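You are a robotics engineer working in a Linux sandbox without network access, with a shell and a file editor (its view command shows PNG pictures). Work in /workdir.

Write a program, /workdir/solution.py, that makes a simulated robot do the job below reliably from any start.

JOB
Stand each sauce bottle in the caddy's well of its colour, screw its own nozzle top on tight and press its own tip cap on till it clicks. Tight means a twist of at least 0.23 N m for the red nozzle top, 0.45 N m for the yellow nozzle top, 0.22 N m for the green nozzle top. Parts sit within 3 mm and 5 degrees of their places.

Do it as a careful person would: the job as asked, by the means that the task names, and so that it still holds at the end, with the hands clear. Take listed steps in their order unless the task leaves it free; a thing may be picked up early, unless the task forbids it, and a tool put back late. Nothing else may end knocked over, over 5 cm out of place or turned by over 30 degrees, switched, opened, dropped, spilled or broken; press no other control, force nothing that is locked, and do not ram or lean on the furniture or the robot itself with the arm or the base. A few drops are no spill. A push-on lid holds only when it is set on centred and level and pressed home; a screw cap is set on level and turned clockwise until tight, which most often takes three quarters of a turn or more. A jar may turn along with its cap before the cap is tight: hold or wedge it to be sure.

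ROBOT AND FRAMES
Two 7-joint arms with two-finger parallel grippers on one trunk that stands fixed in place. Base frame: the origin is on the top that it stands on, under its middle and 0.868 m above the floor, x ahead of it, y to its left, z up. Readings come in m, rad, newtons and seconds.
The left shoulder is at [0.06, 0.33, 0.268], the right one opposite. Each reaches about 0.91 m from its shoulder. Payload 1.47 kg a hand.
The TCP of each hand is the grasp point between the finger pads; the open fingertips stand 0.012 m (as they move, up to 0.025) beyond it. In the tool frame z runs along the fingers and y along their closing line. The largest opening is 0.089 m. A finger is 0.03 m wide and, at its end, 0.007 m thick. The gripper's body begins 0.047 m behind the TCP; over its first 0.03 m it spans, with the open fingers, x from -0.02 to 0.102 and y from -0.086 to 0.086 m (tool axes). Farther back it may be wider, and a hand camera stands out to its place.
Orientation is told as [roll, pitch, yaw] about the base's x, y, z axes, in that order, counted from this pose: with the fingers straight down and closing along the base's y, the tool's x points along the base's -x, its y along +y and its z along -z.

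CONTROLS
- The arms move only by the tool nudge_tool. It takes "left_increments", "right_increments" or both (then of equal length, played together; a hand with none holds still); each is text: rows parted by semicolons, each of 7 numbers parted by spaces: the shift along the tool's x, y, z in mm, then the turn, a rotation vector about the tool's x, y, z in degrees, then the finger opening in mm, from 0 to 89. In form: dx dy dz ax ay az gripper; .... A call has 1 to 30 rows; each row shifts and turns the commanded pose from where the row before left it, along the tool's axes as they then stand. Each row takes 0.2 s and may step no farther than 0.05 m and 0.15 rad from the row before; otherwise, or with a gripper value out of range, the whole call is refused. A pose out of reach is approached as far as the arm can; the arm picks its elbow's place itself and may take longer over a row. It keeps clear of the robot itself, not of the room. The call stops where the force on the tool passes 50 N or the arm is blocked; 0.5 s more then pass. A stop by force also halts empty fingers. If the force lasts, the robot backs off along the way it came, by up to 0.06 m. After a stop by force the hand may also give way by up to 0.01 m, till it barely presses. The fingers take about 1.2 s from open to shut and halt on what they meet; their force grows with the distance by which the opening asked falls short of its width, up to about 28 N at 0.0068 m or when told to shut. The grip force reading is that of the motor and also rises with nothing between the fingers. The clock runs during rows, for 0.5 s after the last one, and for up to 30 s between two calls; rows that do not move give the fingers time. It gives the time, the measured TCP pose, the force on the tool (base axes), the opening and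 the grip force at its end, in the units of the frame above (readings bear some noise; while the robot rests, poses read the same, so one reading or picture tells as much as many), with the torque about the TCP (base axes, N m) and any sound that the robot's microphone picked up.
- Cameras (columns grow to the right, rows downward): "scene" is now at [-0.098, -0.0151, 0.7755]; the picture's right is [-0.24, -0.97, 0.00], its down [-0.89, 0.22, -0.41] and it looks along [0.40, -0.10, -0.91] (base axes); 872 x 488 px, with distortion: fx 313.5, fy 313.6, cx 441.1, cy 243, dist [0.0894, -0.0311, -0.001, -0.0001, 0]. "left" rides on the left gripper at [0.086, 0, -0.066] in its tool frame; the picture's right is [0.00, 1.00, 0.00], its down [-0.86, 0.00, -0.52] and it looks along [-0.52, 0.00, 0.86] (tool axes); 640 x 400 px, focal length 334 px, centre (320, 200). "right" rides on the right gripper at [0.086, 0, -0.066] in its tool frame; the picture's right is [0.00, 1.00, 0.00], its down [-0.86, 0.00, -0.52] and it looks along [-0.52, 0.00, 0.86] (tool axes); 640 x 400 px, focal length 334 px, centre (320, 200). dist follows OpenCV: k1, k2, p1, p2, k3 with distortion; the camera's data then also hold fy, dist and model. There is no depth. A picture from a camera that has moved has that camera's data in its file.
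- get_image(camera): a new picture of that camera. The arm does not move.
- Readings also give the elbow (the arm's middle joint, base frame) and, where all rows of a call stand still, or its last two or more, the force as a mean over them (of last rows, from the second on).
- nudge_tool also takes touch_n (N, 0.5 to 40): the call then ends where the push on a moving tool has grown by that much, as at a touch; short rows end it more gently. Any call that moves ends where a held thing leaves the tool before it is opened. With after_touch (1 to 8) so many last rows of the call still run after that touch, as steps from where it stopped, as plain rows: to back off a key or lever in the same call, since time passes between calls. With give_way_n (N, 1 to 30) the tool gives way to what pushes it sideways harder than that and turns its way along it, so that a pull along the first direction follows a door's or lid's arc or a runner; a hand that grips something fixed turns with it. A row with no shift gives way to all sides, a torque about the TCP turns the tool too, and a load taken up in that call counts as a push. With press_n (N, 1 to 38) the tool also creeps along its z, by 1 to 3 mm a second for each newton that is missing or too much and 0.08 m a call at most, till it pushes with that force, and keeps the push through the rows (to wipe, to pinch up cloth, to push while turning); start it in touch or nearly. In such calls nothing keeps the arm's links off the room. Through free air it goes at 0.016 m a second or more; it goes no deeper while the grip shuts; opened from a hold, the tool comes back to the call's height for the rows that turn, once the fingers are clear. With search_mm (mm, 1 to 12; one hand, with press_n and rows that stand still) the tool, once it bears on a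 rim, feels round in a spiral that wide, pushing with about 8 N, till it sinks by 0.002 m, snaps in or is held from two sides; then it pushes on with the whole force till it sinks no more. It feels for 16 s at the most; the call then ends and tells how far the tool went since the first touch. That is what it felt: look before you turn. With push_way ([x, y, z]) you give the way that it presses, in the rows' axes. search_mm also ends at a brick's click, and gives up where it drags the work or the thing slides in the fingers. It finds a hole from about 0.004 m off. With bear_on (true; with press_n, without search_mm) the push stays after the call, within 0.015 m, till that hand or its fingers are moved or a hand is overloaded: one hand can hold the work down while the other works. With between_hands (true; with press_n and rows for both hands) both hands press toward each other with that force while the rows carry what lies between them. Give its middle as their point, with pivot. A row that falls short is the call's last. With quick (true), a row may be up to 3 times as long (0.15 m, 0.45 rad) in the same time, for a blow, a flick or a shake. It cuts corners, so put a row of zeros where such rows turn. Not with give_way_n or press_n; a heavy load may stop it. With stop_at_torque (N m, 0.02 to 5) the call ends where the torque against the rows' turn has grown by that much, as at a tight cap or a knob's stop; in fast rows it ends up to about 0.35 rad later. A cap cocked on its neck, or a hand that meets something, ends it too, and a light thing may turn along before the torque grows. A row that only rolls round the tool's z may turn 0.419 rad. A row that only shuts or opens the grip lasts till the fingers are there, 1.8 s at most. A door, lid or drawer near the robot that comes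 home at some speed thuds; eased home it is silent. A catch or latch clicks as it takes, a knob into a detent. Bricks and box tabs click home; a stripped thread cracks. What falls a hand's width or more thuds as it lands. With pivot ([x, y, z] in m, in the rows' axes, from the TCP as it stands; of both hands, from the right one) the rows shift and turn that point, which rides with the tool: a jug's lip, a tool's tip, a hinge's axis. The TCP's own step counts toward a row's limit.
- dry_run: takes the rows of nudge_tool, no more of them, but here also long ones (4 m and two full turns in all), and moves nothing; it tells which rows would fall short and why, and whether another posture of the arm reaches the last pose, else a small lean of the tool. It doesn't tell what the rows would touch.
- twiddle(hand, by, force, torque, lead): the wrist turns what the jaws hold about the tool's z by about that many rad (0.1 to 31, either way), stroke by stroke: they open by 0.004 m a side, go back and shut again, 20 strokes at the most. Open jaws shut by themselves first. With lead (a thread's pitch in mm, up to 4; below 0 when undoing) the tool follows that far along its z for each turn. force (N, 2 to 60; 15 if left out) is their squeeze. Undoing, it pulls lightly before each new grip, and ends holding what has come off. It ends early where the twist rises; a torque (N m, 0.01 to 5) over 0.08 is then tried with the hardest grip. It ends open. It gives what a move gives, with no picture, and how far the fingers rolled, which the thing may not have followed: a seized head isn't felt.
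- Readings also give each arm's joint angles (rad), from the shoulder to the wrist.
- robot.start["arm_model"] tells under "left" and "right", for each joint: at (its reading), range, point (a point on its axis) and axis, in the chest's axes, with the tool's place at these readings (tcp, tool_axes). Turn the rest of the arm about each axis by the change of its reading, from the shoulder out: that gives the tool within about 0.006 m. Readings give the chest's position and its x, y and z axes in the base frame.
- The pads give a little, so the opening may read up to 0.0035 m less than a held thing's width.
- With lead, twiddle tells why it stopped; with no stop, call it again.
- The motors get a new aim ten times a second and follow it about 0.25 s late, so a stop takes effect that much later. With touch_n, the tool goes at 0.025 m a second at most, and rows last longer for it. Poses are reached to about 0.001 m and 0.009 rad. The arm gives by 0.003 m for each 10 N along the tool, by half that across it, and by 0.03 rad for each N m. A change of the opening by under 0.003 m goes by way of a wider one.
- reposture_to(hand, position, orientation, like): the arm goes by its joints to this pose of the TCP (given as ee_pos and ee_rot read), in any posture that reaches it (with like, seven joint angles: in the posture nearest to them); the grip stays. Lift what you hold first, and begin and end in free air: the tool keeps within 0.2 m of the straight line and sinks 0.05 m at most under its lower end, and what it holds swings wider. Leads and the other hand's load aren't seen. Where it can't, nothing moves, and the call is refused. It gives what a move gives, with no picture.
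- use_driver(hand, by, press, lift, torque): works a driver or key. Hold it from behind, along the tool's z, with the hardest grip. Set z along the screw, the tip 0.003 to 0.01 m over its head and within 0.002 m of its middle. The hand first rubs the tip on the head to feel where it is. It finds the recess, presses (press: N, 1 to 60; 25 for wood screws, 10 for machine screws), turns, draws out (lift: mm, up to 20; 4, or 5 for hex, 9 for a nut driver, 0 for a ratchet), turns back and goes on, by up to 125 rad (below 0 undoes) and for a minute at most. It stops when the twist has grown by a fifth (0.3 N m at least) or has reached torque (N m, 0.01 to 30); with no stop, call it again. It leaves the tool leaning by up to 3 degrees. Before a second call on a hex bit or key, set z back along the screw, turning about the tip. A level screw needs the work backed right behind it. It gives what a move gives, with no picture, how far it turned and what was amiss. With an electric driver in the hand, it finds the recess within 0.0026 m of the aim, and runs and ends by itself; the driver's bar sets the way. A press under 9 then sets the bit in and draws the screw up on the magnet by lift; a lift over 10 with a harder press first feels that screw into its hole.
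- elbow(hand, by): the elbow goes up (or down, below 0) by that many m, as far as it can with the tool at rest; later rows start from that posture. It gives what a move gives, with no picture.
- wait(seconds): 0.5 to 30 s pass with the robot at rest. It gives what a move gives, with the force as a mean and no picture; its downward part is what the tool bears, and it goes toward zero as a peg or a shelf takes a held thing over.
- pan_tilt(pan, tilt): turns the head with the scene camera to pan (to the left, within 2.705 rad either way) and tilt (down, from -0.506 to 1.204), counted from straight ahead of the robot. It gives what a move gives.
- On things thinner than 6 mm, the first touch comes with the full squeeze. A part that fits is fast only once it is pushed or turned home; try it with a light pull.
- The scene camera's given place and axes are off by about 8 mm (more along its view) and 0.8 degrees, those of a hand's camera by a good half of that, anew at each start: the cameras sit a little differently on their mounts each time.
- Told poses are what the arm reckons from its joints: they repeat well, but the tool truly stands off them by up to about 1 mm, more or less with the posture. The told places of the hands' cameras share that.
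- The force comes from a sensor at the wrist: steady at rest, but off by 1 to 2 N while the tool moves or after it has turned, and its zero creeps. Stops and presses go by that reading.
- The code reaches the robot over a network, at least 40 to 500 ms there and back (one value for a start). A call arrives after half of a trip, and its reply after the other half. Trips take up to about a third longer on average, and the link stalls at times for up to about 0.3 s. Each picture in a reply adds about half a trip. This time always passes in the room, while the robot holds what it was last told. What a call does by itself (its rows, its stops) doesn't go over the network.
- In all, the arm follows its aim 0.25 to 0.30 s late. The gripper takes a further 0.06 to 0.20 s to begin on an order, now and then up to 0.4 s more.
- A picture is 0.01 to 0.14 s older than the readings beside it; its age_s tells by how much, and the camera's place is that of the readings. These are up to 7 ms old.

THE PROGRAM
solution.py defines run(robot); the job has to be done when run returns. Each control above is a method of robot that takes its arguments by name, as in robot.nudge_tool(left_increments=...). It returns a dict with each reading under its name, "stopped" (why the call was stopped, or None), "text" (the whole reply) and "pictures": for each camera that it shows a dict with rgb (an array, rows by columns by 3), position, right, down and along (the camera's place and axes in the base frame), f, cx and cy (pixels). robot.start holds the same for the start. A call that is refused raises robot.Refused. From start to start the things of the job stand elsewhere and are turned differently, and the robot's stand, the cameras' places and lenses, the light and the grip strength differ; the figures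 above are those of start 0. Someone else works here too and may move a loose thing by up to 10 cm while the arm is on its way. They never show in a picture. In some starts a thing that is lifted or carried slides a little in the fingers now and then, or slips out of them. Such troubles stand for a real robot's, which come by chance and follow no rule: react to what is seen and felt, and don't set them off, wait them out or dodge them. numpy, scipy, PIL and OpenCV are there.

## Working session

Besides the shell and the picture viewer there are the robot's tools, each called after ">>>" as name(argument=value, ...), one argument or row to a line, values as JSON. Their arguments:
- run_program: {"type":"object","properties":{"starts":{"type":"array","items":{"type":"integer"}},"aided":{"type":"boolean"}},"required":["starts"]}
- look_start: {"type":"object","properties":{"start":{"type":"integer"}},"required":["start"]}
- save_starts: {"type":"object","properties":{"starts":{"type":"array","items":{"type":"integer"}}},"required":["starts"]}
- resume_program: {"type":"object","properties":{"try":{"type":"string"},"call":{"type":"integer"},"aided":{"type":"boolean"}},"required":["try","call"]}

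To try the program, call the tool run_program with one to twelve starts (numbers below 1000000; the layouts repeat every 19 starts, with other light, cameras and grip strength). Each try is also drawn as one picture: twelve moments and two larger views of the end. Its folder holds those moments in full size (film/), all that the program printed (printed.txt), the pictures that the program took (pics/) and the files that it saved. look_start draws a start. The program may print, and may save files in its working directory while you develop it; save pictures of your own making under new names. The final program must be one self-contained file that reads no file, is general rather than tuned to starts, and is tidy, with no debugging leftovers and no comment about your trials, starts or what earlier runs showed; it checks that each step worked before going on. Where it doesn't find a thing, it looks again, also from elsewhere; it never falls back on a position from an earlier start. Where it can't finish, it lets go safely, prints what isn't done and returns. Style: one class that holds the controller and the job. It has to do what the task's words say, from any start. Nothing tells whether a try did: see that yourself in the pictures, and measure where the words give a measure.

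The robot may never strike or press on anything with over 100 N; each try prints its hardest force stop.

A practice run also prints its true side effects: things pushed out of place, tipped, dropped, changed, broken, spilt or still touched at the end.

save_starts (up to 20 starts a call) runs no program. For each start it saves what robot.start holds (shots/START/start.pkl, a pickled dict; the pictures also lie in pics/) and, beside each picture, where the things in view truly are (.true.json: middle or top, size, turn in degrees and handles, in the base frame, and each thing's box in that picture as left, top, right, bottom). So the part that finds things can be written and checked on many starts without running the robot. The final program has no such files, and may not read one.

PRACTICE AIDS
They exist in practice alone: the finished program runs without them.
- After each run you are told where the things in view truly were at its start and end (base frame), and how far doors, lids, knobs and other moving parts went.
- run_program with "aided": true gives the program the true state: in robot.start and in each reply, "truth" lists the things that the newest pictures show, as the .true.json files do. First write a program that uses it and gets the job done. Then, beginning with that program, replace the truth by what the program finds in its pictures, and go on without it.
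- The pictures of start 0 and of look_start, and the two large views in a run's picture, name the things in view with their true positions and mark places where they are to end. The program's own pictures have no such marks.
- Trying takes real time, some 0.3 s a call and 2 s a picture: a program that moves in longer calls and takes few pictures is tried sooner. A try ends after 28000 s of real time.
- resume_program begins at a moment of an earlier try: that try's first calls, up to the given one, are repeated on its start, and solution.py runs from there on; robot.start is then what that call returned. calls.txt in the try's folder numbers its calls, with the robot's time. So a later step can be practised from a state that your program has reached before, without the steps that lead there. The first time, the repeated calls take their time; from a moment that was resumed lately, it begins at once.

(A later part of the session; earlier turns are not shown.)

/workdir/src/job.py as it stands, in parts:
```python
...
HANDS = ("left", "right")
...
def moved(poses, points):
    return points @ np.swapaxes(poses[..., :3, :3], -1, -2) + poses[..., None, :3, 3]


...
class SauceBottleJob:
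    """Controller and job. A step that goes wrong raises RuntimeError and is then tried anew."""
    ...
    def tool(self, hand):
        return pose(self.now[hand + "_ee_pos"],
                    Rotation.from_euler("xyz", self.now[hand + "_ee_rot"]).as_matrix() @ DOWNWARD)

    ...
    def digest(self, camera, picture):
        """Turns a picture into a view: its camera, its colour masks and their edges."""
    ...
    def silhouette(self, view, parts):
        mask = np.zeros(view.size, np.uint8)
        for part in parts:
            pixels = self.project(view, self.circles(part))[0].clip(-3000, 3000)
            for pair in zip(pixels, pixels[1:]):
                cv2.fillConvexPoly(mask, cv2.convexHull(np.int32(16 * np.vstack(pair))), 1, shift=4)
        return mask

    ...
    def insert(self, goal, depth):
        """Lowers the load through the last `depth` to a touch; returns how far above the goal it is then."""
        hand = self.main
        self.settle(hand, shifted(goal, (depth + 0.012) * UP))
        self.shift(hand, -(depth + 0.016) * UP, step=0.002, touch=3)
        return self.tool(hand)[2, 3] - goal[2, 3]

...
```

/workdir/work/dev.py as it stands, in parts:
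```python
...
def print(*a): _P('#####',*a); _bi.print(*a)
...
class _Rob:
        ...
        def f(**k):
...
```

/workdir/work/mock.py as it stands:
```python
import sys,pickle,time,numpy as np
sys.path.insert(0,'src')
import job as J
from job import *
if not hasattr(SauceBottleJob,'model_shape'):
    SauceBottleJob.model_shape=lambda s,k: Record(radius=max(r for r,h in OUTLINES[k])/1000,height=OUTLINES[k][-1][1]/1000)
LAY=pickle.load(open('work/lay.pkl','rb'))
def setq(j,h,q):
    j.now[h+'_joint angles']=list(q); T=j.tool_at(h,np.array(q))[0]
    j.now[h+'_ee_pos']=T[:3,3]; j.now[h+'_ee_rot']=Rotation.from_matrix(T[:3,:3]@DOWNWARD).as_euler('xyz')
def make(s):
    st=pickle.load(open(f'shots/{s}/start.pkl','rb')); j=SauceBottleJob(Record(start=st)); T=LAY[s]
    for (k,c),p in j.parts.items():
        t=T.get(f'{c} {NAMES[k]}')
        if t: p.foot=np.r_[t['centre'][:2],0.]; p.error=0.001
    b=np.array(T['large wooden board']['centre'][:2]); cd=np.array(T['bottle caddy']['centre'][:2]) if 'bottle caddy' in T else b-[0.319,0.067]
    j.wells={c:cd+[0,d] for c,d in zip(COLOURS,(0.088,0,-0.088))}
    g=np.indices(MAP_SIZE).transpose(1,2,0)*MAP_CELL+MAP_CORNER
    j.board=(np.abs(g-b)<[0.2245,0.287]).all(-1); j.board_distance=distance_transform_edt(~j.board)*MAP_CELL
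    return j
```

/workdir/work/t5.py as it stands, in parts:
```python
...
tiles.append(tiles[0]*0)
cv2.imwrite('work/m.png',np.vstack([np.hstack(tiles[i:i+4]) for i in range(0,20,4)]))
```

```bash
cd /workdir && ls -la --time-style=full-iso runs/017_start6 | head -12; ls -la --time-style=full-iso runs/017_start6/pics | sed -n '4p;$p'; ls runs/017_start6/pics | head -20; cat > work/seg.sh <<'E'
#!/bin/bash
# seg.sh RUN from to : compact calls
awk -v a=$2 -v b=$3 '/^  [0-9]+ /{n=$1} n>=a&&n<=b' runs/$1*/out.txt | sed -E 's/ q\[[^]]*\]//; s/\[0.0, 0.0, 0.0, 0.0, 0.0, 0.0\]/0/; s/-?0\.0,/0,/g; s/, /,/g; s/(right|left) joints allow.*//' | cut -c1-${4:-250}
E
chmod +x work/seg.sh; work/seg.sh 017 81 200
```

```text
total 1944
drwxr-xr-x  4 agent agent    4096 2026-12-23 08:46:16.328586202 +0000 .
drwxr-xr-x 18 agent agent    4096 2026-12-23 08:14:13.340672561 +0000 ..
-rw-r--r--  1 agent agent   16075 1970-01-01 00:00:00.000000000 +0000 calls.txt
drwxr-xr-x  2 agent agent    4096 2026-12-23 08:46:16.236586206 +0000 film
-rw-r--r--  1 agent agent 1513267 1970-01-01 00:00:00.000000000 +0000 film.png
-rw-r--r--  1 agent agent  131910 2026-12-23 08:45:29.796588291 +0000 out.txt
drwxr-xr-x  2 agent agent    4096 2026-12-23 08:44:51.559092076 +0000 pics
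-rw-r--r--  1 agent agent     284 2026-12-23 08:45:29.786590940 +0000 printed.txt
-rw-r--r--  1 agent agent  228697 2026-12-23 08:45:29.796588291 +0000 shots.pkl
-rw-r--r--  1 agent agent   70029 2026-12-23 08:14:13.355082287 +0000 solution.py
-rw-r--r-- 1 agent agent    198 1970-01-01 00:00:00.000000000 +0000 000_left.json
-rw-r--r-- 1 agent agent 320216 1970-01-01 00:00:00.000000000 +0000 754_right.png
000_left.json
000_left.png
000_right.json
000_right.png
000_scene.json
000_scene.png
002_scene.json
002_scene.png
008_right.json
008_right.png
012_right.json
012_right.png
016_right.json
016_right.png
019_right.json
019_right.png
023_right.json
023_right.png
026_scene.json
026_scene.png
  81 [143.9] r 8r [0,0.4,-185.0,0,0,0.0] g0  -> [0.2633,0.1482,0.2927] [0.002,-0.002,-2.358] F[-0.1,0,-0.4] T[0.01,-0.01,0.0] w0.0515 
== line_up green sauce bottle (call 81,cpu 29)
  82 [146.2] r repost dq=0.057 -> [0.3138,-0.1227,0.3979] [0.167,0.058,-2.3] F[0.2,0.3,-0.3] T[-0.02,0.04,-0.01] w0.0515 
  83 [147.9] r repost dq=0.068 -> [0.2848,-0.3184,0.3079] [-0.002,-0.002,-2.095] F[0.2,0,-0.2] T[-0.01,0.03,0.0] w0.0515 
  84 [150.3] r repost dq=0.090 -> [0.2849,-0.3181,0.308] [0,-0.002,2.791] F[0.2,0.1,-0.4] T[-0.01,0.04,0.01] w0.0515 
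  86 pic right
  87 [154.3] r repost dq=0.056 -> [0.2845,-0.3184,0.3076] [0,-0.002,-2.098] F[0.3,0,-0.3] T[0.02,0.05,0.0] w0.0515 
  89 pic right
     gauge [ -0.35   0.6  108.47] pitch 0.2 agree 0.86 green sauce bottle: err [-0.1 -1.  -0.3] true [0.285,-0.318,0.272] tilt 0
     measure well [ 0.2849 -0.3189] [0.285,-0.23,0.026] [] []
== insert  (call 89,cpu 31)
  90 [158.4] r 6r [-0.1,0,135.2,0,0.3,-0.3] g0  -> [0.2836,-0.3184,0.173] [-0.003,0.004,-2.091] F[0.2,0.2,-0.2] T[0,0.02,0.0] w0.0515 
  91 [159.5] r 2r [0.1,1.1,0.5,0,0,0.0] g0  -> [0.285,-0.3191,0.1729] [-0.003,0.004,-2.091] F[0.2,0,-0.1] T[0.01,0.03,0.01] w0.0515 
  92 [160.6] r 2r [0,-0.5,0.4,0,0,0.0] g0  -> [0.2849,-0.3191,0.1729] [-0.003,0.004,-2.091] F[0.3,0.1,-0.1] T[-0.01,0.05,0.0] w0.0515 
  93 [161.8] r 2r [0.1,-0.4,0.4,0,0,0.0] g0  -> [0.285,-0.3191,0.1717] [-0.003,0.004,-2.091] F[0.2,0.1,-0.4] T[-0.01,0.04,-0.01] w0.0515 
  94 [168.5] r 30r [-0.2,0.2,59.0,0,0,0.0] g0 touch_n=3 -> [0.2845,-0.3183,0.1154] [-0.003,0.002,-2.091] F[-0.1,0.2,0.4] T[-0.04,0.01,0.01] w0.0515 STOP stopped in row 30 (right hand): the force on the tool changed by as much as was asked; the comman
  95 [170.1] r 1r 0 g72  -> [0.2845,-0.3184,0.1154] [-0.003,0.002,-2.091] F[-0.2,0,0.1] T[0,-0.03,0.02] w0.0715 
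  96 [171.8] r 5r [0.2,-0.3,-112.0,0,0,0.0] g72  -> [0.2848,-0.3175,0.2273] [-0.003,0.002,-2.089] F[0,0,0.2] T[0,-0.01,0.02] w0.0715 
== set_top green nozzle top (call 96,cpu 31)
== take green nozzle top (call 96,cpu 31)
  97 [174.2] r repost dq=0.005 -> [0.336,-0.4272,0.2692] [0.085,0.003,-2.92] F[0.1,0,0.3] T[-0.02,0.01,0.01] w0.0715 
  98 [176.2] r repost dq=0.007 -> [0.3556,-0.5983,0.2045] [-0.002,-0.003,2.62] F[-0.1,0,0.0] T[-0.02,0,0.0] w0.0715 
== pick right green nozzle top (call 98,cpu 31)
  99 [177.5] r 1r 0 g63  -> [0.3557,-0.5979,0.2046] [0,-0.003,2.622] F[-0.1,-0.3,0.4] T[0.03,-0.02,0.01] w0.0628 
  101 pic right
     seen right rc 0.95 e3.0 [0 0 0]; yt 0.99 e2.4 [0 0 0]; gt 0.99 e1.8 [-1 -1  0]; gc 0.98 e2.5 [ 0 -1  0]
  102 [181.4] r 6r [-0.1,0.4,123.2,0,0.2,0.2] g63  -> [0.3547,-0.5982,0.0815] [-0.002,0.002,2.613] F[0,-0.3,0.4] T[0.05,0.01,0.0] w0.0628 
  104 pic right
     seen right yt 0.99 e2.4 [0 0 0]; gt 1.00 e1.2 [ 0 -1  0]; gc 0.98 e2.5 [ 0 -1  0]
  105 [184.4] r 2r [0.7,-0.2,0.3,-0.1,-0.1,-0.3] g63  -> [0.3558,-0.5988,0.0805] [-0.002,0.002,2.622] F[-0.4,0,0.0] T[0,-0.06,0.01] w0.0628 
  106 [185.6] r 2r [-0.4,-0.2,-0.9,0,0,0.0] g63  -> [0.3555,-0.5985,0.0819] [-0.002,0.002,2.622] F[-0.1,-0.1,0.2] T[0.01,-0.01,0.01] w0.0628 
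  107 [186.7] r 2r [0,-0.1,0.5,0,0,0.0] g63  -> [0.3555,-0.5985,0.0818] [-0.002,0.002,2.622] F[-0.1,-0.2,0.2] T[0.01,-0.02,0.01] w0.0628 
  108 [187.8] r 2r [0,-0.1,0.4,0,0,0.0] g63  -> [0.3559,-0.5974,0.0806] [-0.002,0.002,2.622] F[-0.1,0.1,0.3] T[-0.02,-0.03,0.0] w0.0628 
  109 [190.7] r 11r [0.1,1.1,53.0,-0.1,-0.1,0.2] g63 touch_n=4 -> [0.3555,-0.5988,0.0285] [0.007,0,2.613] F[-0.1,0.1,0.0] T[0,-0.02,0.0] w0.0628 
  110 [191.9] r 2r [-0.2,-0.4,1.9,0.4,0,-0.3] g63  -> [0.3551,-0.5987,0.0264] [-0.002,0,2.621] F[0.1,-0.1,-0.2] T[0.02,0.01,0.0] w0.0628 
  111 [193.0] r 2r [0.2,-0.5,-0.2,0,0,0.0] g63  -> [0.3555,-0.5979,0.0265] [-0.002,0,2.621] F[-0.1,-0.2,-0.2] T[0.04,0,0.0] w0.0628 
  112 [194.1] r 2r [0.3,0.4,-0.1,0,0,0.0] g63  -> [0.3551,-0.599,0.0264] [-0.002,0,2.621] F[-0.1,-0.3,-0.3] T[0.04,0,-0.01] w0.0628 
  113 [195.2] r 2r [0.1,-0.7,-0.2,0,0,0.0] g63  -> [0.3555,-0.5976,0.0264] [-0.002,0,2.621] F[0.1,-0.2,-0.1] T[0.03,0.03,0.0] w0.0628 
  114 [197.3] r 1r 0 g0  -> [0.3558,-0.5983,0.0274] [-0.002,0,2.621] F[-0.2,-0.2,2.4] T[0.04,0.01,0.0] w0.0423 
  115 [199.7] r 8r [0,-0.4,-185.0,0,0,0.0] g0  -> [0.3559,-0.598,0.212] [-0.002,0,2.621] F[0,-0.1,-0.3] T[0.02,0,0.0] w0.0423 
== line_up green nozzle top (call 115,cpu 32)
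  116 [201.7] r repost dq=0.017 -> [0.341,-0.4334,0.2709] [-0.049,0.059,-3.107] F[-0.3,-0.4,-0.1] T[0.06,-0.02,0.01] w0.0423 
  117 [203.1] r repost dq=0.070 -> [0.2843,-0.3184,0.2471] [0.004,-0.002,-2.622] F[0.1,-0.1,0.0] T[0.03,0.02,0.01] w0.0423 
  118 [205.7] r repost dq=0.040 -> [0.2846,-0.3188,0.2473] [0.004,0.003,2.262] F[0.1,-0.4,-0.3] T[0.07,0.02,0.0] w0.0423 
  120 pic right
  121 [209.7] r repost dq=0.064 -> [0.2845,-0.3187,0.2471] [0.005,0.002,-2.625] F[0.1,-0.4,-0.3] T[0.06,0.01,0.0] w0.0423 
  123 pic right
     gauge [-0.58  0.58 27.6 ] pitch 0.0 agree 0.98 green nozzle top: err [ 0.3 -0.5 -0.7] true [0.284,-0.319,0.245] tilt 0
     measure well [ 0.285 -0.319] [0.285,-0.23,0.026] ['green sauce bottle: err [ 0.5 -0.8 -0.5] true [0.284,-0.317,0.08] tilt 0'] [np.float64(0.84),np.float64(0.88)]
== insert  (call 123,cpu 34)
  124 [213.3] r 3r [1.0,-1.6,55.3,0.3,0,-0.5] g0  -> [0.2844,-0.3172,0.1915] [0.003,0,-2.618] F[0,-0.4,-0.2] T[0.06,0.02,0.02] w0.0423 
  125 [214.4] r 2r [0.4,-0.1,-0.1,0,0,0.0] g0  -> [0.2845,-0.3161,0.1917] [0.005,0.002,-2.618] F[0.2,-0.4,-0.3] T[0.06,0.03,0.01] w0.0423 
  126 [215.6] r 2r [-0.3,0.7,0.1,0,0,0.0] g0  -> [0.285,-0.3175,0.1919] [0.005,0.002,-2.618] F[-0.2,-0.1,-0.4] T[0.03,-0.02,0.0] w0.0423 
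  127 [216.7] r 2r [0,-0.7,0.3,0,0,0.0] g0  -> [0.2843,-0.3167,0.1914] [-0.002,-0.003,-2.618] F[-0.2,-0.2,-0.4] T[0.03,-0.01,-0.01] w0.0423 
  128 [219.8] r 12r [0.1,0,23.0,0,0,0.0] g0 touch_n=3 -> [0.2848,-0.3166,0.1726] [-0.002,-0.003,-2.618] F[0,0.2,0.5] T[-0.02,0,0.0] w0.0423 STOP stopped in row 12 (right hand): the force on the tool changed by as much as was asked; the commanded pose
  129 [222.6] r 10r [0,0,0,0,0,68.8] g0 press_n=7 stop_at_torque=0.15 -> [0.2856,-0.3167,0.1716] [-0.002,-0.002,2.47] F[-0.2,0.2,6.5] T[0,0,0.02] w0.0423 
  130 [223.8] r 2r [0,0,-3.0,0,0,0.0] g0  -> [0.2845,-0.3163,0.1718] [-0.002,0,2.47] F[0,0.1,0.2] T[-0.04,-0.08,0.01] w0.0423 
  131 [225.1] r 1r 0 g63  -> [0.2845,-0.3163,0.1718] [-0.002,0,2.47] F[-0.1,0,-0.1] T[0.01,-0.01,0.01] w0.0633 
  132 [226.4] r 3r [0,-0.1,-57.6,0,0,0.0] g63  -> [0.2842,-0.3166,0.2285] [-0.002,0,2.47] F[0,0.1,0.0] T[0,0.01,-0.02] w0.0633 
== tighten green nozzle top (call 132,cpu 34)
== hold_bottle green (call 132,cpu 34)
  133 [228.6] r 7r [0,-0.3,-170.9,0,0,0.0] g63  -> [0.285,-0.3162,0.4003] [-0.002,0,2.47] F[0.1,0.1,-0.1] T[0,0.01,0.01] w0.0633 
  134 [234.2] l 1r 0 g74  -> [0.2413,0.6864,0.3477] [0,0,-2.042] F[-0.9,1.6,-2.4] T[-0.22,-0.11,-0.05] w0.0741 
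  135 [237.9] l repost dq=0.037 -> [0.4878,-0.043,0.2619] [0.522,0.69,1.853] F[-1.9,0.6,-4.5] T[-0.53,0.04,0.19] w0.0741 
  136 [239.9] l repost dq=0.014 -> [0.2895,-0.311,0.2468] [-0.031,1.482,0.841] F[-1.3,-1.2,-5.4] T[-0.63,0.48,0.05] w0.0741 
  137 [242.7] l 6r [-129.5,-0.3,12.1,0,-0.1,-0.2] g74  -> [0.2896,-0.3116,0.1174] [-0.026,1.48,0.85] F[-1.7,-0.8,-5.4] T[-0.64,0.47,0.12] w0.0741 
  138 [243.8] l 2r [-0.7,-0.1,0.1,0,0,0.0] g74  -> [0.2896,-0.3115,0.1173] [-0.024,1.48,0.852] F[-1.5,-0.9,-5.5] T[-0.65,0.48,0.09] w0.0741 
  139 [244.9] l 2r [-0.6,-0.1,0.2,0,0,0.0] g74  -> [0.2898,-0.3114,0.1163] [-0.024,1.48,0.852] F[-1.7,-1.0,-5.4] T[-0.64,0.47,0.11] w0.0741 
  140 [246.1] l 2r [0.5,0,0.3,0,0,0.0] g74  -> [0.2892,-0.3125,0.1161] [-0.024,1.48,0.85] F[-1.5,-0.8,-5.3] T[-0.63,0.48,0.1] w0.0741 
  141 [247.4] l 3r [-11.4,0.2,0.1,-0.1,0,-0.1] g74 touch_n=4 -> [0.2902,-0.3111,0.1054] [0.066,1.482,0.941] F[0,0,0.1] T[0.01,-0.02,0.0] w0.0741 
  142 [248.5] l 2r [-0.6,0.1,0.9,-0.1,-0.1,0.3] g74  -> [0.2898,-0.3123,0.104] [-0.023,1.48,0.845] F[0,-0.1,0.0] T[0,-0.01,-0.01] w0.0741 
  143 [249.6] l 2r [0.7,0.5,-0.4,0,0,0.0] g74  -> [0.2889,-0.3118,0.1057] [-0.028,1.48,0.84] F[0.1,-0.3,0.0] T[0.01,0,-0.03] w0.0741 
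  144 [250.8] l 2r [-1.0,-0.5,-0.5,0,0,0.0] g74  -> [0.2901,-0.3114,0.1041] [-0.023,1.48,0.843] F[0,-0.2,0.0] T[0.01,-0.01,-0.03] w0.0741 
  145 [251.9] l 2r [0.7,0.2,0.5,0,0,0.0] g74  -> [0.2888,-0.3119,0.1052] [-0.028,1.48,0.839] F[0,0,-0.2] T[-0.03,0.02,0.01] w0.0741 
  146 [253.9] l 1r 0 g0  -> [0.2889,-0.3119,0.1052] [-0.03,1.48,0.838] F[0,-0.1,-0.1] T[-0.03,0.03,-0.01] w0.0515 
  147 [256.0] r repost dq=0.005 -> [0.2849,-0.3175,0.251] [0.002,-0.003,1.829] F[0,0,-0.2] T[0.02,0.01,0.0] w0.0633 
  148 [257.1] r 1r 0 g56  -> [0.2848,-0.3176,0.251] [0.002,-0.003,1.829] F[0.1,-0.1,0.0] T[0.03,0.01,0.01] w0.0564 
  150 pic right
     measure well [ 0.2848 -0.3191] [0.285,-0.23,0.026] ['green sauce bottle: err [ 0.7 -2.5 -0.5] true [0.285,-0.317,0.08] tilt 0','green nozzle top: err [-0.1 -1.1  0.3] true [0.285,-0.317,0.17] tilt 0'] [np.float64(0.79)]
  151 [260.4] l 2r [0,1.0,0.2,0,0,0.0] g0  -> [0.2888,-0.3119,0.1052] [-0.03,1.48,0.838] F[-0.1,0,0.2] T[0,-0.01,0.0] w0.0515 
  152 [261.5] l 2r [0,1.0,0.2,0,0,0.0] g0  -> [0.2873,-0.3109,0.1052] [-0.033,1.48,0.832] F[0.3,-0.1,0.0] T[-0.02,-0.01,-0.03] w0.0515 
  153 [262.6] l 2r [0,-0.8,0,0,0,0.0] g0  -> [0.2881,-0.3114,0.1053] [-0.03,1.48,0.838] F[-0.1,0.2,0.1] T[-0.02,0,0.03] w0.0515 
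  155 pic right
     measure well [ 0.2848 -0.319 ] [0.285,-0.23,0.026] ['green sauce bottle: err [ 1.3 -2.6 -0.5] true [0.284,-0.317,0.08] tilt 0','green nozzle top: err [ 0.5 -1.2  1. ] true [0.284,-0.317,0.17] tilt 0'] [np.float64(0.81)]
  156 [266.2] r 3r [0.6,0.4,45.0,0.1,0.2,-0.2] g56  -> [0.2845,-0.3183,0.2059] [-0.003,0.003,1.838] F[-0.1,-0.2,-0.3] T[0.04,-0.03,0.0] w0.0564 
  157 [268.4] r 7r [-0.2,0,34.9,-0.2,-0.2,0.3] g56 touch_n=4 -> [0.2844,-0.3185,0.1707] [-0.002,0.002,1.829] F[0.3,0,0.1] T[-0.02,0.05,-0.01] w0.0564 
  158 [269.5] r 2r [-0.3,-0.2,-0.3,-0.1,-0.1,-0.2] g56  -> [0.2845,-0.3187,0.1708] [0.005,-0.003,1.838] F[0.3,0,0.1] T[-0.02,0.04,0.01] w0.0564 
  159 [270.6] r 2r [-0.5,-0.1,-0.2,0,0,0.0] g56  -> [0.285,-0.3176,0.1717] [0.005,-0.003,1.838] F[0,0,0.2] T[-0.01,0.01,0.0] w0.0564 
  160 [271.8] r 2r [0.4,0.7,0.7,0,0,0.0] g56  -> [0.2844,-0.3187,0.1706] [0.005,-0.003,1.838] F[0.2,0.1,0.0] T[-0.03,0.04,0.0] w0.0564 
  161 [272.9] r 2r [-0.5,-0.2,-0.4,0,0,0.0] g56  -> [0.284,-0.3174,0.1704] [0.005,-0.003,1.838] F[0.4,0.1,0.1] T[-0.03,0.06,0.01] w0.0564 
  162 [274.7] r 1r 0 g0  -> [0.2842,-0.3175,0.1715] [0.002,-0.003,1.838] F[1.2,0.5,0.0] T[-0.06,0.06,-0.01] w0.0428 
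  163 [280.1] r 15r [0,0,0.7,0,0,86.0] g0 stop_at_torque=0.1 -> [0.2835,-0.3173,0.1708] [0.003,0.002,0.335] F[0.4,1.1,-0.2] T[0.25,-0.15,0.06] w0.0428 
  164 [281.7] r 1r 0 g56  -> [0.2837,-0.3173,0.1707] [0.003,0.002,0.335] F[0,-0.2,-0.3] T[0.03,-0.02,0.01] w0.0559 
  165 [283.5] r 5r [0,0,0,0,0,-85.8] g56  -> [0.284,-0.3178,0.1709] [0.007,-0.005,1.832] F[-0.2,-0.2,0.2] T[0.03,-0.03,-0.01] w0.0559 
  166 [284.6] r 2r [0.5,-0.4,0.6,0.4,0.3,-0.0] g56  -> [0.2847,-0.3182,0.1708] [0,0.002,1.829] F[-0.5,-0.2,-0.1] T[0.03,-0.09,-0.01] w0.0559 
  167 [285.7] r 2r [-0.1,0.2,0.5,0,0,0.0] g56  -> [0.2847,-0.318,0.1695] [0,0.002,1.829] F[-0.3,-0.1,-0.1] T[0.02,-0.06,0.0] w0.0559 
  168 [286.9] r 2r [0.1,0.3,-0.8,0,0,0.0] g56  -> [0.2843,-0.3181,0.1709] [0,0.002,1.829] F[-0.2,-0.1,-0.2] T[0,-0.04,0.01] w0.0559 
  169 [288.0] r 2r [0.1,-0.2,0.6,0,0,0.0] g56  -> [0.2843,-0.318,0.1708] [0,0.002,1.829] F[-0.2,-0.1,-0.2] T[0.01,-0.04,0.0] w0.0559 
  170 [290.2] r 1r 0 g0  -> [0.2845,-0.318,0.1704] [0,0.002,1.831] F[-0.2,0.2,0.3] T[-0.01,-0.11,0.0] w0.0423 
  171 [295.5] r 15r [0,0,0.7,0,0,86.0] g0 stop_at_torque=0.1 -> [0.2838,-0.3176,0.17] [0,0,0.334] F[-2.1,1.6,0.0] T[0.13,0.14,0.05] w0.0423 
  172 [296.8] r 1r 0 g56  -> [0.2848,-0.3182,0.1699] [-0.005,-0.007,0.332] F[0.1,-0.3,-0.4] T[0.05,0.01,0.02] w0.0557 
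  173 [298.5] r 5r [0,0,0,0,0,-85.9] g56  -> [0.2846,-0.3186,0.1701] [-0.001,0.003,1.833] F[0.2,-0.3,-0.1] T[0.04,0.03,-0.01] w0.0557 
  174 [299.6] r 2r [-0.4,0,0.6,-0.1,-0.2,0.0] g56  -> [0.2836,-0.3179,0.17] [0,0.005,1.827] F[0.2,-0.3,-0.4] T[0.03,0.02,0.0] w0.0557 
  175 [300.8] r 2r [0.5,-0.8,0.5,0,0,0.0] g56  -> [0.2846,-0.3186,0.169] [0,0.004,1.827] F[0.2,-0.4,0.0] T[0.05,0.04,0.0] w0.0557 
  176 [301.9] r 2r [-0.4,0,-0.5,0,0,0.0] g56  -> [0.285,-0.3175,0.1702] [0,0.005,1.827] F[0.1,-0.3,-0.1] T[0.04,0.02,0.02] w0.0557 
  177 [303.1] r 2r [0.5,0.7,0.7,0,0,0.0] g56  -> [0.2844,-0.3186,0.169] [0,0.004,1.827] F[0.2,0,-0.1] T[0,0.05,0.01] w0.0557 
  178 [305.1] r 1r 0 g0  -> [0.2846,-0.3186,0.1692] [-0.004,0.002,1.827] F[0.3,-0.3,0.0] T[0.06,0.03,0.0] w0.0428 
  179 [310.9] r 15r [0,0,0.7,0,0,86.0] g0 stop_at_torque=0.1 -> [0.2838,-0.3182,0.1686] [0,0,0.33] F[-2.6,2.5,-0.3] T[0.07,0.09,0.04] w0.0428 
  180 [312.2] r 1r 0 g56  -> [0.2846,-0.3183,0.1687] [0,0,0.33] F[0.2,0.2,-0.2] T[-0.03,0,0.0] w0.0557 
  181 [313.9] r 5r [0,0,0,0,0,-86.1] g56  -> [0.2841,-0.3184,0.1684] [-0.002,-0.003,1.838] F[0,0.1,0.1] T[-0.03,-0.02,0.0] w0.0557 
  182 [315.1] r 2r [-0.1,-0.4,-0.4,-0.1,0.2,0.3] g56  -> [0.2842,-0.3185,0.1693] [0,0.002,1.827] F[0.1,0,0.0] T[-0.01,0.01,0.0] w0.0557 
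  183 [316.2] r 2r [-0.2,-0.4,0.5,0,0,0.0] g56  -> [0.2855,-0.3179,0.1693] [-0.002,0.002,1.829] F[-0.1,0.2,-0.2] T[-0.04,-0.02,-0.01] w0.0557 
  184 [317.4] r 2r [0,1.1,0.5,0,0,0.0] g56  -> [0.2842,-0.3184,0.1682] [-0.002,0.002,1.829] F[0,0.3,0.1] T[-0.06,-0.01,0.0] w0.0557 
  185 [318.7] r 2r [-0.1,-0.3,-0.6,0,0,0.0] g56  -> [0.2843,-0.3184,0.1693] [-0.002,0.002,1.829] F[0.1,0.4,-0.2] T[-0.06,-0.01,0.0] w0.0557 
  186 [320.6] r 1r 0 g0  -> [0.2846,-0.3183,0.1695] [-0.002,0.002,1.829] F[0.8,0.3,0.2] T[-0.04,0,0.0] w0.0428 
  187 [326.7] r 15r [0,0,0.7,0,0,86.0] g0 stop_at_torque=0.1 -> [0.2839,-0.3173,0.1684] [0,-0.002,0.332] F[-3.1,2.5,0.4] T[0.14,0.13,0.05] w0.0428 
  188 [328.9] r 1r 0 g56  -> [0.2834,-0.317,0.1683] [0.002,0,0.332] F[0,-0.3,-0.3] T[0.05,-0.02,0.01] w0.0559 
  189 [330.6] r 5r [0,0,0,0,0,-86.0] g56  -> [0.2845,-0.3185,0.1689] [0,-0.002,1.829] F[-0.2,-0.2,-0.2] T[0.04,-0.04,-0.01] w0.0559 
  190 [331.7] r 2r [-0.3,-0.1,0.8,0,0.1,-0.2] g56  -> [0.2834,-0.3181,0.1678] [-0.005,0.005,1.833] F[-0.2,0,-0.2] T[0,-0.03,-0.01] w0.0559 
  191 [332.9] r 2r [0.4,-1.0,-0.3,0,0,0.0] g56  -> [0.285,-0.3176,0.1676] [-0.005,0.005,1.833] F[-0.1,-0.1,0.2] T[0.02,-0.02,-0.01] w0.0559 
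  192 [334.0] r 2r [0.4,0.6,-0.5,0,0,0.0] g56  -> [0.2846,-0.3182,0.1689] [-0.005,0.005,1.833] F[-0.2,-0.3,-0.1] T[0.04,-0.05,-0.01] w0.0559 
  193 [335.1] r 2r [0,0.1,0.8,0,0,0.0] g56  -> [0.2842,-0.3185,0.1678] [-0.005,0.005,1.833] F[-0.2,0,-0.1] T[0,-0.04,0.0] w0.0559 
  194 [337.2] r 1r 0 g0  -> [0.2846,-0.3185,0.168] [-0.004,0.002,1.833] F[-0.1,0,0.1] T[-0.04,-0.16,-0.01] w0.0421 
  195 [343.3] r 15r [0,0,0.7,0,0,86.0] g0 stop_at_torque=0.1 -> [0.2836,-0.3178,0.1676] [-0.002,0,0.333] F[-2.8,3.6,-0.3] T[0.15,0.21,0.07] w0.0421 
  196 [345.5] r 1r 0 g56  -> [0.2829,-0.317,0.167] [-0.002,0.002,0.333] F[0.2,-0.1,-0.1] T[0,0.01,0.02] w0.0564 
  197 [347.2] r 5r [0,0,0,0,0,-85.9] g56  -> [0.2848,-0.3187,0.1678] [0.002,0.002,1.838] F[-0.1,0.1,0.0] T[-0.04,-0.02,0.01] w0.0564 
  198 [348.4] r 2r [-0.6,0.2,0.4,0.1,-0.1,0.3] g56  -> [0.2842,-0.3179,0.1679] [0.002,0.004,1.825] F[0,-0.3,-0.2] T[0.04,0,0.0] w0.0564 
  199 [349.5] r 2r [0.3,-0.2,0.5,0,0,0.0] g56  -> [0.2839,-0.3178,0.1668] [0.002,0.004,1.825] F[-0.1,-0.3,-0.1] T[0.04,-0.03,0.0] w0.0564 
  200 [350.6] r 2r [0.5,-0.5,-0.6,0,0,0.0] g56  -> [0.2852,-0.3183,0.1679] [0.002,0.004,1.825] F[-0.1,0,-0.1] T[-0.01,-0.02,0.0] w0.0564 
```

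```bash
cd /workdir && for d in runs/0*; do a=$(stat -c %Y $d/solution.py); b=$(stat -c %Y $d/printed.txt); echo "$d start=$(date -d @$a +%T) real=$((b-a)) calls=$(wc -l < $d/calls.txt) pics=$(ls $d/pics/*.png | wc -l) last=$(tail -1 $d/calls.txt | cut -c1-60)"; done; nproc; uptime
```

```text
runs/002_start0 start=06:09:51 real=8 calls=4 pics=5 last=4 6.9 s get_image
runs/003_start0 start=06:10:52 real=40 calls=29 pics=15 last=29 32.8 s get_image
runs/004_start5 start=06:13:40 real=1 calls=50 pics=22 last=50 55.8 s get_image
runs/005_start5 start=06:16:34 real=1 calls=75 pics=11 last=75 137.2 s dry_run
runs/006_start5 start=06:21:11 real=1 calls=109 pics=17 last=109 175.2 s get_image
runs/007_start5 start=06:27:08 real=0 calls=228 pics=48 last=228 280.5 s get_image
runs/008_start5 start=06:36:16 real=1 calls=158 pics=31 last=158 208.5 s get_image
runs/009_start5 start=06:40:03 real=87 calls=143 pics=4 last=143 210.1 s get_image
runs/010_start5 start=06:42:22 real=1 calls=228 pics=33 last=228 295.8 s get_image
runs/011_start5 start=06:46:38 real=1 calls=260 pics=16 last=260 314.5 s get_image
runs/012_start5 start=06:51:51 real=0 calls=47 pics=3 last=47 8.6 s dry_run
runs/013_start5 start=06:53:25 real=1 calls=32 pics=17 last=32 42.6 s get_image
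runs/014_start5 start=06:56:13 real=0 calls=32 pics=13 last=32 41.3 s get_image
runs/015_start5 start=07:01:58 real=1 calls=56 pics=26 last=56 41.4 s get_image
runs/016_start9 start=07:13:37 real=1 calls=75 pics=26 last=75 103.7 s nudge_tool
runs/017_start6 start=08:14:13 real=1876 calls=711 pics=59 last=711 1199.6 s reposture_to
2
 09:22:36 up  3:19,  0 users,  load average: 0.30, 0.08, 0.02
```

```bash
cd /workdir && work/seg.sh 017 201 268 220 | grep -v ' r 2r .* g56'
```

```text
  202 [353.8] r 1r 0 g0  -> [0.2848,-0.318,0.1675] [0.002,0.005,1.825] F[0,0,0.0] T[-0.02,-0.01,-0.01] w0.0428 
  203 [359.9] r 15r [0,0,0.7,0,0,86.0] g0 stop_at_torque=0.1 -> [0.2835,-0.3174,0.1668] [0.004,0,0.325] F[-2.3,2.6,-0.1] T[0.14,0.24,0.06] w0.0428 
  204 [361.3] r 1r 0 g56  -> [0.2843,-0.3183,0.1676] [-0.001,-0.007,0.325] F[0.1,-0.4,0.0] T[0.05,0.01,0.01] w0.0557 
  205 [363.0] r 5r [0,0,0,0,0,-86.4] g56  -> [0.2844,-0.3183,0.1672] [0.002,0.003,1.836] F[0.1,0.1,0.1] T[0,0.02,0.01] w0.0557 
  210 [369.4] r 1r 0 g0  -> [0.2848,-0.3183,0.1669] [-0.004,-0.002,1.833] F[0.1,-0.1,0.3] T[0.01,0.05,0.02] w0.0428 
  211 [374.7] r 15r [0,0,0.7,0,0,86.0] g0 stop_at_torque=0.1 -> [0.2842,-0.3174,0.1659] [0.002,-0.003,0.331] F[-3.8,2.2,0.9] T[0.08,0.09,0.04] w0.0428 
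  212 [376.9] r 1r 0 g56  -> [0.2832,-0.3171,0.1659] [0.002,-0.002,0.33] F[-0.1,0.2,0.1] T[-0.02,-0.03,0.0] w0.0559 
  213 [378.6] r 5r [0,0,0,0,0,-86.0] g56  -> [0.2848,-0.3181,0.1669] [0,0.002,1.833] F[-0.2,-0.2,0.1] T[0.02,-0.05,-0.01] w0.0559 
  218 [385.2] r 1r 0 g0  -> [0.2843,-0.3181,0.1662] [-0.003,0.002,1.831] F[0.7,0.1,0.1] T[-0.01,-0.04,0.0] w0.0428 
  219 [387.9] r 15r [0,0,0.7,0,0,86.0] g0 stop_at_torque=0.1 -> [0.2839,-0.3178,0.1658] [-0.002,0,1.211] F[0.2,0,-0.1] T[-0.04,-0.02,-0.14] w0.0428 STOP stopped in row 8 (right hand): the torque grew by the amount asked;
  220 [388.8] r 1r [0,0,0,0,0,2.0] g0  -> [0.2838,-0.3177,0.1658] [-0.002,0,1.185] F[-0.4,0.2,-0.1] T[0.01,0.03,0.18] w0.0428 
  221 [389.7] r 1r [0,0,0,0,0,2.0] g0  -> [0.2836,-0.3179,0.1657] [0,0,1.15] F[-0.5,0.1,0.1] T[0.05,0.04,0.22] w0.0428 
  222 [390.7] r 1r [0,0,0,0,0,2.0] g0  -> [0.2835,-0.3178,0.1657] [0,0,1.115] F[-0.6,-0.2,0.4] T[0.02,0.03,0.25] w0.0428 
  223 [391.6] r 1r [0,0,0,0,0,2.0] g0  -> [0.2834,-0.3177,0.1657] [0,0,1.08] F[-0.5,0,0.1] T[0,0.02,0.27] w0.0428 
  224 [392.5] r 1r [0,0,0,0,0,2.0] g0  -> [0.2834,-0.3177,0.1657] [0,0,1.049] F[-0.3,-0.2,0.0] T[0.05,0.02,0.28] w0.0428 
  225 [393.4] r 1r [0,0,0,0,0,2.0] g0  -> [0.284,-0.3179,0.1657] [0.002,0,1.011] F[-1.3,1.0,0.3] T[0.04,0.06,0.32] w0.0428 
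  226 [394.4] r 1r [0,0,0,0,0,2.0] g0  -> [0.2834,-0.3176,0.1656] [0,0.002,0.977] F[-1.3,0.4,-0.1] T[0.01,-0.01,0.35] w0.0428 
  227 [395.7] r 1r 0 g56  -> [0.2846,-0.3178,0.1656] [0,0.002,0.969] F[-0.3,0.1,-0.2] T[0,-0.05,0.02] w0.0557 
##### The green nozzle top took a twist of 0.35 N m.
  228 [398.3] r 9r [0.5,0,-235.4,0,0,0.0] g56  -> [0.2831,-0.3184,0.4011] [0,0,0.969] F[0,0.2,0.0] T[-0.02,-0.01,0.01] w0.0557 
  229 [399.6] l 1r 0 g74  -> [0.2887,-0.3108,0.1051] [-0.01,1.479,0.859] F[0.2,-0.3,-0.2] T[-0.01,0.01,-0.04] w0.0743 
  230 [401.6] l 6r [141.6,-0.1,-13.0,0,0,0.0] g74  -> [0.2886,-0.3104,0.2471] [-0.005,1.478,0.864] F[0,-0.3,0.0] T[0.01,-0.02,-0.03] w0.0743 
  231 [405.1] l repost dq=0.064 -> [0.5387,0.3846,0.2724] [0.393,0.218,2.794] F[-0.3,2.0,1.3] T[-0.15,0,-0.05] w0.0743 
  232 [407.0] l repost dq=0.030 -> [0.2412,0.6856,0.3481] [0.005,0.001,-2.033] F[0.6,2.2,2.8] T[-0.27,0.13,-0.06] w0.0743 
== press_cap green tip cap (call 232,cpu 40)
== take green tip cap (call 232,cpu 40)
  233 [409.3] r repost dq=0.015 -> [0.3042,-0.5064,0.2082] [0.001,-0.004,1.567] F[-0.2,-0.2,0.0] T[0.01,-0.03,0.02] w0.0557 
== pick right green tip cap (call 233,cpu 41)
  234 [410.6] r 1r 0 g37  -> [0.3041,-0.5062,0.2083] [0.002,0,1.567] F[-0.1,0.3,0.0] T[-0.05,-0.02,0.0] w0.0363 
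  236 pic right
     seen right rb 0.87 e3.2 [ 0  0 -1]; rc 1.00 e2.2 [ 0 -1  0]; gc 0.89 e2.3 [ 0 -1  0]
  237 [414.7] r 7r [-0.1,0,151.9,0.1,0,-0.2] g37  -> [0.3047,-0.5065,0.0565] [-0.002,0,1.576] F[0,0,0.1] T[0,0.01,0.01] w0.0363 
  239 pic right
     seen right gc 0.98 e1.1 [ 0 -1  0]
  240 [417.7] r 2r [-0.6,1.1,0.4,-0.1,0,0.3] g37  -> [0.3034,-0.5059,0.0563] [-0.002,0,1.567] F[0.1,-0.1,-0.1] T[0.02,0.02,0.01] w0.0363 
  241 [418.8] r 2r [0,-0.3,-0.1,0,0,0.0] g37  -> [0.3041,-0.5049,0.0563] [-0.002,0,1.567] F[-0.1,0,0.1] T[-0.01,-0.01,0.01] w0.0363 
  242 [419.9] r 2r [1.0,0.4,-0.1,0,0,0.0] g37  -> [0.3036,-0.5061,0.0565] [-0.002,0,1.567] F[0,0.1,0.0] T[-0.01,0,-0.01] w0.0363 
  243 [421.9] r 6r [-0.2,-0.1,27.5,-0.1,0,-0.2] g37 touch_n=4 -> [0.3037,-0.5063,0.0284] [-0.002,-0.002,1.578] F[0.3,-0.2,0.2] T[0.04,0.03,0.0] w0.0363 
  244 [423.0] r 2r [-0.4,0,0.4,-0.1,0.1,0.4] g37  -> [0.3034,-0.5061,0.0285] [-0.002,0,1.567] F[0,-0.3,0.1] T[0.06,-0.01,0.01] w0.0363 
  245 [424.2] r 2r [-0.2,-0.3,0.5,0,0,0.0] g37  -> [0.3037,-0.5054,0.0275] [-0.002,0,1.567] F[0.3,0,0.1] T[-0.02,0.04,0.01] w0.0363 
  246 [425.3] r 2r [0.5,0,-0.5,0,0,0.0] g37  -> [0.3033,-0.5063,0.0285] [-0.002,0,1.567] F[0.3,0,-0.1] T[0,0.03,0.01] w0.0363 
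  247 [426.4] r 2r [-0.4,-0.4,0.5,0,0,0.0] g37  -> [0.3045,-0.5057,0.0275] [-0.002,0,1.567] F[0.3,0,0.2] T[-0.01,0.06,0.01] w0.0363 
  248 [428.0] r 1r 0 g0  -> [0.3045,-0.5056,0.0275] [0.002,0.007,1.567] F[0.1,-0.1,0.0] T[0.02,0.02,0.01] w0.0163 
  249 [430.3] r 8r [1.3,0.4,-185.0,0,0,0.0] g0  -> [0.3039,-0.5071,0.2129] [0.002,0,1.567] F[0,-0.2,0.1] T[0.01,-0.02,0.02] w0.0163 
== line_up green tip cap (call 249,cpu 42)
  250 [432.3] r repost dq=0.012 -> [0.2847,-0.3176,0.2474] [0,0.007,1.314] F[-0.2,0.2,0.3] T[-0.02,-0.01,0.02] w0.0163 
  251 [434.8] r repost dq=0.044 -> [0.2847,-0.3181,0.2469] [0.007,0.004,2.711] F[-0.2,0.1,0.0] T[-0.02,-0.03,-0.01] w0.0163 
  253 pic right
  254 [438.8] r repost dq=0.007 -> [0.2846,-0.3179,0.2469] [0.002,0.005,1.312] F[0.2,0,-0.3] T[0.01,0.02,0.01] w0.0163 
  256 pic right
     gauge [-1.52 -0.1  29.64] pitch -0.1 agree 0.59 green tip cap: err [ 0.   1.4 -2.1] true [0.285,-0.318,0.23] tilt 0
     measure well [ 0.285  -0.3192] [0.285,-0.23,0.026] ['green sauce bottle: err [ 0.4 -2.2 -0.5] true [0.285,-0.316,0.08] tilt 0','green nozzle top: err [-0.4 -0.8  0.3] true [0.285,-0.316,0.162] tilt 0'] [np.float64(0
== insert  (call 256,cpu 43)
  257 [442.4] r 2r [0.3,0.4,18.4,0.1,-0.3,0.3] g0  -> [0.2845,-0.3183,0.229] [-0.005,-0.002,1.304] F[-0.2,0.1,0.2] T[-0.01,-0.03,0.01] w0.0163 
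  258 [443.5] r 2r [0.1,0.6,0.4,0,0,0.0] g0  -> [0.2837,-0.3178,0.2281] [-0.005,-0.002,1.304] F[-0.2,-0.1,0.2] T[0.02,-0.03,0.01] w0.0163 
  259 [444.6] r 2r [0.4,-0.3,-0.5,0,0,0.0] g0  -> [0.2836,-0.3181,0.229] [-0.005,-0.002,1.304] F[-0.1,0.1,0.1] T[0,-0.03,0.0] w0.0163 
  260 [445.8] r 2r [0.1,-0.3,0.4,0,0,0.0] g0  -> [0.2842,-0.3194,0.229] [-0.005,-0.002,1.304] F[0,0.1,0.1] T[-0.01,-0.01,0.0] w0.0163 
  261 [449.9] r 17r [0.1,0.2,32.0,0,0,0.0] g0 touch_n=3 -> [0.2843,-0.3187,0.2] [-0.005,-0.002,1.304] F[0.1,-0.2,1.0] T[0.05,0.02,0.0] w0.0163 STOP stopped in row 17 (right hand): the force on the tool changed by as much
  262 [451.0] r 2r [0,0,1.5,0,0,0.0] g0  -> [0.2845,-0.3187,0.1999] [-0.005,-0.002,1.304] F[0,0.1,2.8] T[0.04,0.01,0.02] w0.0163 
  263 [452.1] r 2r [0,0.1,1.5,0,0,0.0] g0  -> [0.2848,-0.3186,0.1997] [-0.007,-0.002,1.304] F[-0.2,0.5,6.3] T[0.04,0.01,0.01] w0.0163 
  264 [453.2] r 2r [0.1,0.3,1.5,0,0,0.0] g0  -> [0.2846,-0.3186,0.1996] [-0.009,-0.002,1.305] F[-0.3,0.7,7.9] T[0.03,0,0.02] w0.0163 
  265 [454.4] r 2r [0.1,0.2,1.5,0,0,0.0] g0  -> [0.2848,-0.3184,0.1986] [-0.009,-0.004,1.305] F[-0.6,1.1,9.6] T[0.05,0.03,0.0] w0.0163  heard: snap
  266 [455.5] r 2r [0,0,-4.8,0,0,0.0] g0  -> [0.2835,-0.319,0.199] [-0.005,-0.002,1.304] F[0.2,0.1,1.4] T[0.05,-0.01,0.0] w0.0163 
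  267 [456.8] r 1r 0 g37  -> [0.2835,-0.319,0.1989] [-0.005,-0.002,1.304] F[0,-0.2,0.2] T[0.02,0,0.0] w0.0368 
  268 [458.2] r 3r [-0.1,-0.2,-34.7,0,0,0.0] g37  -> [0.2834,-0.3192,0.2334] [-0.005,-0.002,1.304] F[-0.1,0,0.0] T[0,-0.02,0.0] w0.0368 
== stand_bottle yellow sauce bottle (call 268,cpu 43)
== take yellow sauce bottle (call 268,cpu 43)
```

```bash
cd /workdir && cat > work/shots.py <<'E'
import sys,glob,json,pickle
sys.path.insert(0,'work')
from mock import *
np.set_printoptions(precision=2,suppress=True,linewidth=220)
_J={}
def load(run):
    d=glob.glob(f'runs/{run}*')[0]; S=pickle.load(open(d+'/shots.pkl','rb'))
    files=[f for f in sorted(glob.glob(d+'/pics/*.png'),key=lambda f:int(f.split('/')[-1].split('_')[0])) if not f.split('/')[-1].startswith('000_')]
    byn={int(f.split('/')[-1].split('_')[0]):f for f in files}
    for i,s in enumerate(S):
        s['file']=files[i] if len(files)==len(S) else None; s['run']=d
    return S
def job_at(s):
    if 'j' not in _J: _J['j']=SauceBottleJob(Record(start=pickle.load(open('shots/0/start.pkl','rb'))))
    j=_J['j']; j.now=dict(s['now']); j.mounts=dict(s['mounts']); j.wells=dict(s['wells'])
    for k,v in s['parts'].items():
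        for a,b in v.items(): setattr(j.parts[k],a,b.copy() if isinstance(b,np.ndarray) else b)
    for h,l in s['load'].items(): j.load[h]=l and Record(part=j.parts[l[0],l[1]],foot=l[2].copy(),axis=l[3].copy())
    p=dict(s['pic']); p['rgb']=cv2.imread(s['file'])[:,:,::-1].copy()
    return j,j.digest(s['camera'],p),p['rgb']
def draw(j,v,im,parts,col=(0,255,255),sc=1):
    for p in parts:
        m=j.silhouette(v,[p]); 
        for c in cv2.findContours(m,cv2.RETR_LIST,cv2.CHAIN_APPROX_NONE)[0]: cv2.polylines(im,[np.int32((c+0.5)*sc)],True,col,1)
def held(j,h):
    l=j.load[h]; T=j.tool(h); return Record(kind=l.part.kind,colour=l.part.colour,foot=moved(T,l.foot[None])[0],axis=T[:3,:3]@l.axis)
def sheet(ims,cols,out='work/m.png'):
    ims=list(ims)
    while len(ims)%cols: ims.append(ims[0]*0)
    cv2.imwrite(out,np.vstack([np.hstack(ims[i:i+cols]) for i in range(0,len(ims),cols)])[:,:,::-1])
if __name__=='__main__':
    S=load(sys.argv[1]); sc=float(sys.argv[2]); cols=int(sys.argv[3]); ns=list(map(int,sys.argv[4:])); ims=[]
    for s in S:
        if not ns: print(s['n'],s['camera'],s['file'],s['stack'][-4:]); continue
        if s['n'] in ns:
            j,v,im=job_at(s); im=cv2.resize(im,None,fx=sc,fy=sc,interpolation=cv2.INTER_AREA if sc<1 else cv2.INTER_CUBIC)
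            draw(j,v,im,[p for p in j.parts.values() if p.foot is not None]+[held(j,h) for h in HANDS if j.load[h]],sc=sc)
            im=cv2.resize(im,(int(640*sc),int(400*sc))); cv2.putText(im,str(s['n']),(3,16),0,0.6,(255,0,255),2); ims.append(im)
    if ns: sheet(ims,cols)
E
python3 work/shots.py 017 1 1 | head -70 | cut -c1-150 | tail -42; python3 work/shots.py 017 0.75 3 89 123 150 256 293 326 490 553 696
```

```text
60 right runs/017_start6/pics/075_right.png ['relay', 'set_down', 'snap']
70 right runs/017_start6/pics/088_right.png ['fetch', 'take', 'pick', 'snap']
86 right runs/017_start6/pics/107_right.png ['stand_bottle', 'line_up', 'two_views', 'snap']
89 right runs/017_start6/pics/110_right.png ['stand_bottle', 'line_up', 'two_views', 'snap']
101 right runs/017_start6/pics/125_right.png ['fetch', 'take', 'pick', 'snap']
104 right runs/017_start6/pics/128_right.png ['fetch', 'take', 'pick', 'snap']
120 right runs/017_start6/pics/146_right.png ['set_top', 'line_up', 'two_views', 'snap']
123 right runs/017_start6/pics/150_right.png ['set_top', 'line_up', 'two_views', 'snap']
150 right runs/017_start6/pics/180_right.png ['screw_top', 'tighten', 'snap']
155 right runs/017_start6/pics/185_right.png ['screw_top', 'tighten', 'snap']
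236 right runs/017_start6/pics/275_right.png ['fetch', 'take', 'pick', 'snap']
239 right runs/017_start6/pics/278_right.png ['fetch', 'take', 'pick', 'snap']
253 right runs/017_start6/pics/293_right.png ['press_cap', 'line_up', 'two_views', 'snap']
256 right runs/017_start6/pics/296_right.png ['press_cap', 'line_up', 'two_views', 'snap']
274 right runs/017_start6/pics/315_right.png ['fetch', 'take', 'pick', 'snap']
290 right runs/017_start6/pics/332_right.png ['stand_bottle', 'line_up', 'two_views', 'snap']
293 right runs/017_start6/pics/335_right.png ['stand_bottle', 'line_up', 'two_views', 'snap']
305 right runs/017_start6/pics/348_right.png ['fetch', 'take', 'pick', 'snap']
308 right runs/017_start6/pics/351_right.png ['fetch', 'take', 'pick', 'snap']
323 right runs/017_start6/pics/367_right.png ['set_top', 'line_up', 'two_views', 'snap']
326 right runs/017_start6/pics/370_right.png ['set_top', 'line_up', 'two_views', 'snap']
352 right runs/017_start6/pics/397_right.png ['screw_top', 'tighten', 'snap']
358 right runs/017_start6/pics/404_right.png ['screw_top', 'tighten', 'snap']
473 right runs/017_start6/pics/524_right.png ['fetch', 'take', 'pick', 'snap']
476 right runs/017_start6/pics/527_right.png ['fetch', 'take', 'pick', 'snap']
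487 right runs/017_start6/pics/538_right.png ['press_cap', 'line_up', 'two_views', 'snap']
490 right runs/017_start6/pics/542_right.png ['press_cap', 'line_up', 'two_views', 'snap']
509 right runs/017_start6/pics/561_right.png ['fetch', 'take', 'pick', 'snap']
523 right runs/017_start6/pics/576_right.png ['stand_bottle', 'line_up', 'two_views', 'snap']
534 right runs/017_start6/pics/587_right.png ['fetch', 'take', 'pick', 'snap']
537 right runs/017_start6/pics/590_right.png ['fetch', 'take', 'pick', 'snap']
550 right runs/017_start6/pics/604_right.png ['set_top', 'line_up', 'two_views', 'snap']
553 right runs/017_start6/pics/607_right.png ['set_top', 'line_up', 'two_views', 'snap']
556 right runs/017_start6/pics/610_right.png ['set_top', 'line_up', 'two_views', 'snap']
559 right runs/017_start6/pics/613_right.png ['set_top', 'line_up', 'two_views', 'snap']
562 right runs/017_start6/pics/616_right.png ['set_top', 'line_up', 'two_views', 'snap']
565 right runs/017_start6/pics/619_right.png ['set_top', 'line_up', 'two_views', 'snap']
592 right runs/017_start6/pics/647_right.png ['screw_top', 'tighten', 'snap']
674 right runs/017_start6/pics/732_right.png ['fetch', 'take', 'pick', 'snap']
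677 right runs/017_start6/pics/735_right.png ['fetch', 'take', 'pick', 'snap']
693 right runs/017_start6/pics/751_right.png ['press_cap', 'line_up', 'two_views', 'snap']
696 right runs/017_start6/pics/754_right.png ['press_cap', 'line_up', 'two_views', 'snap']
```

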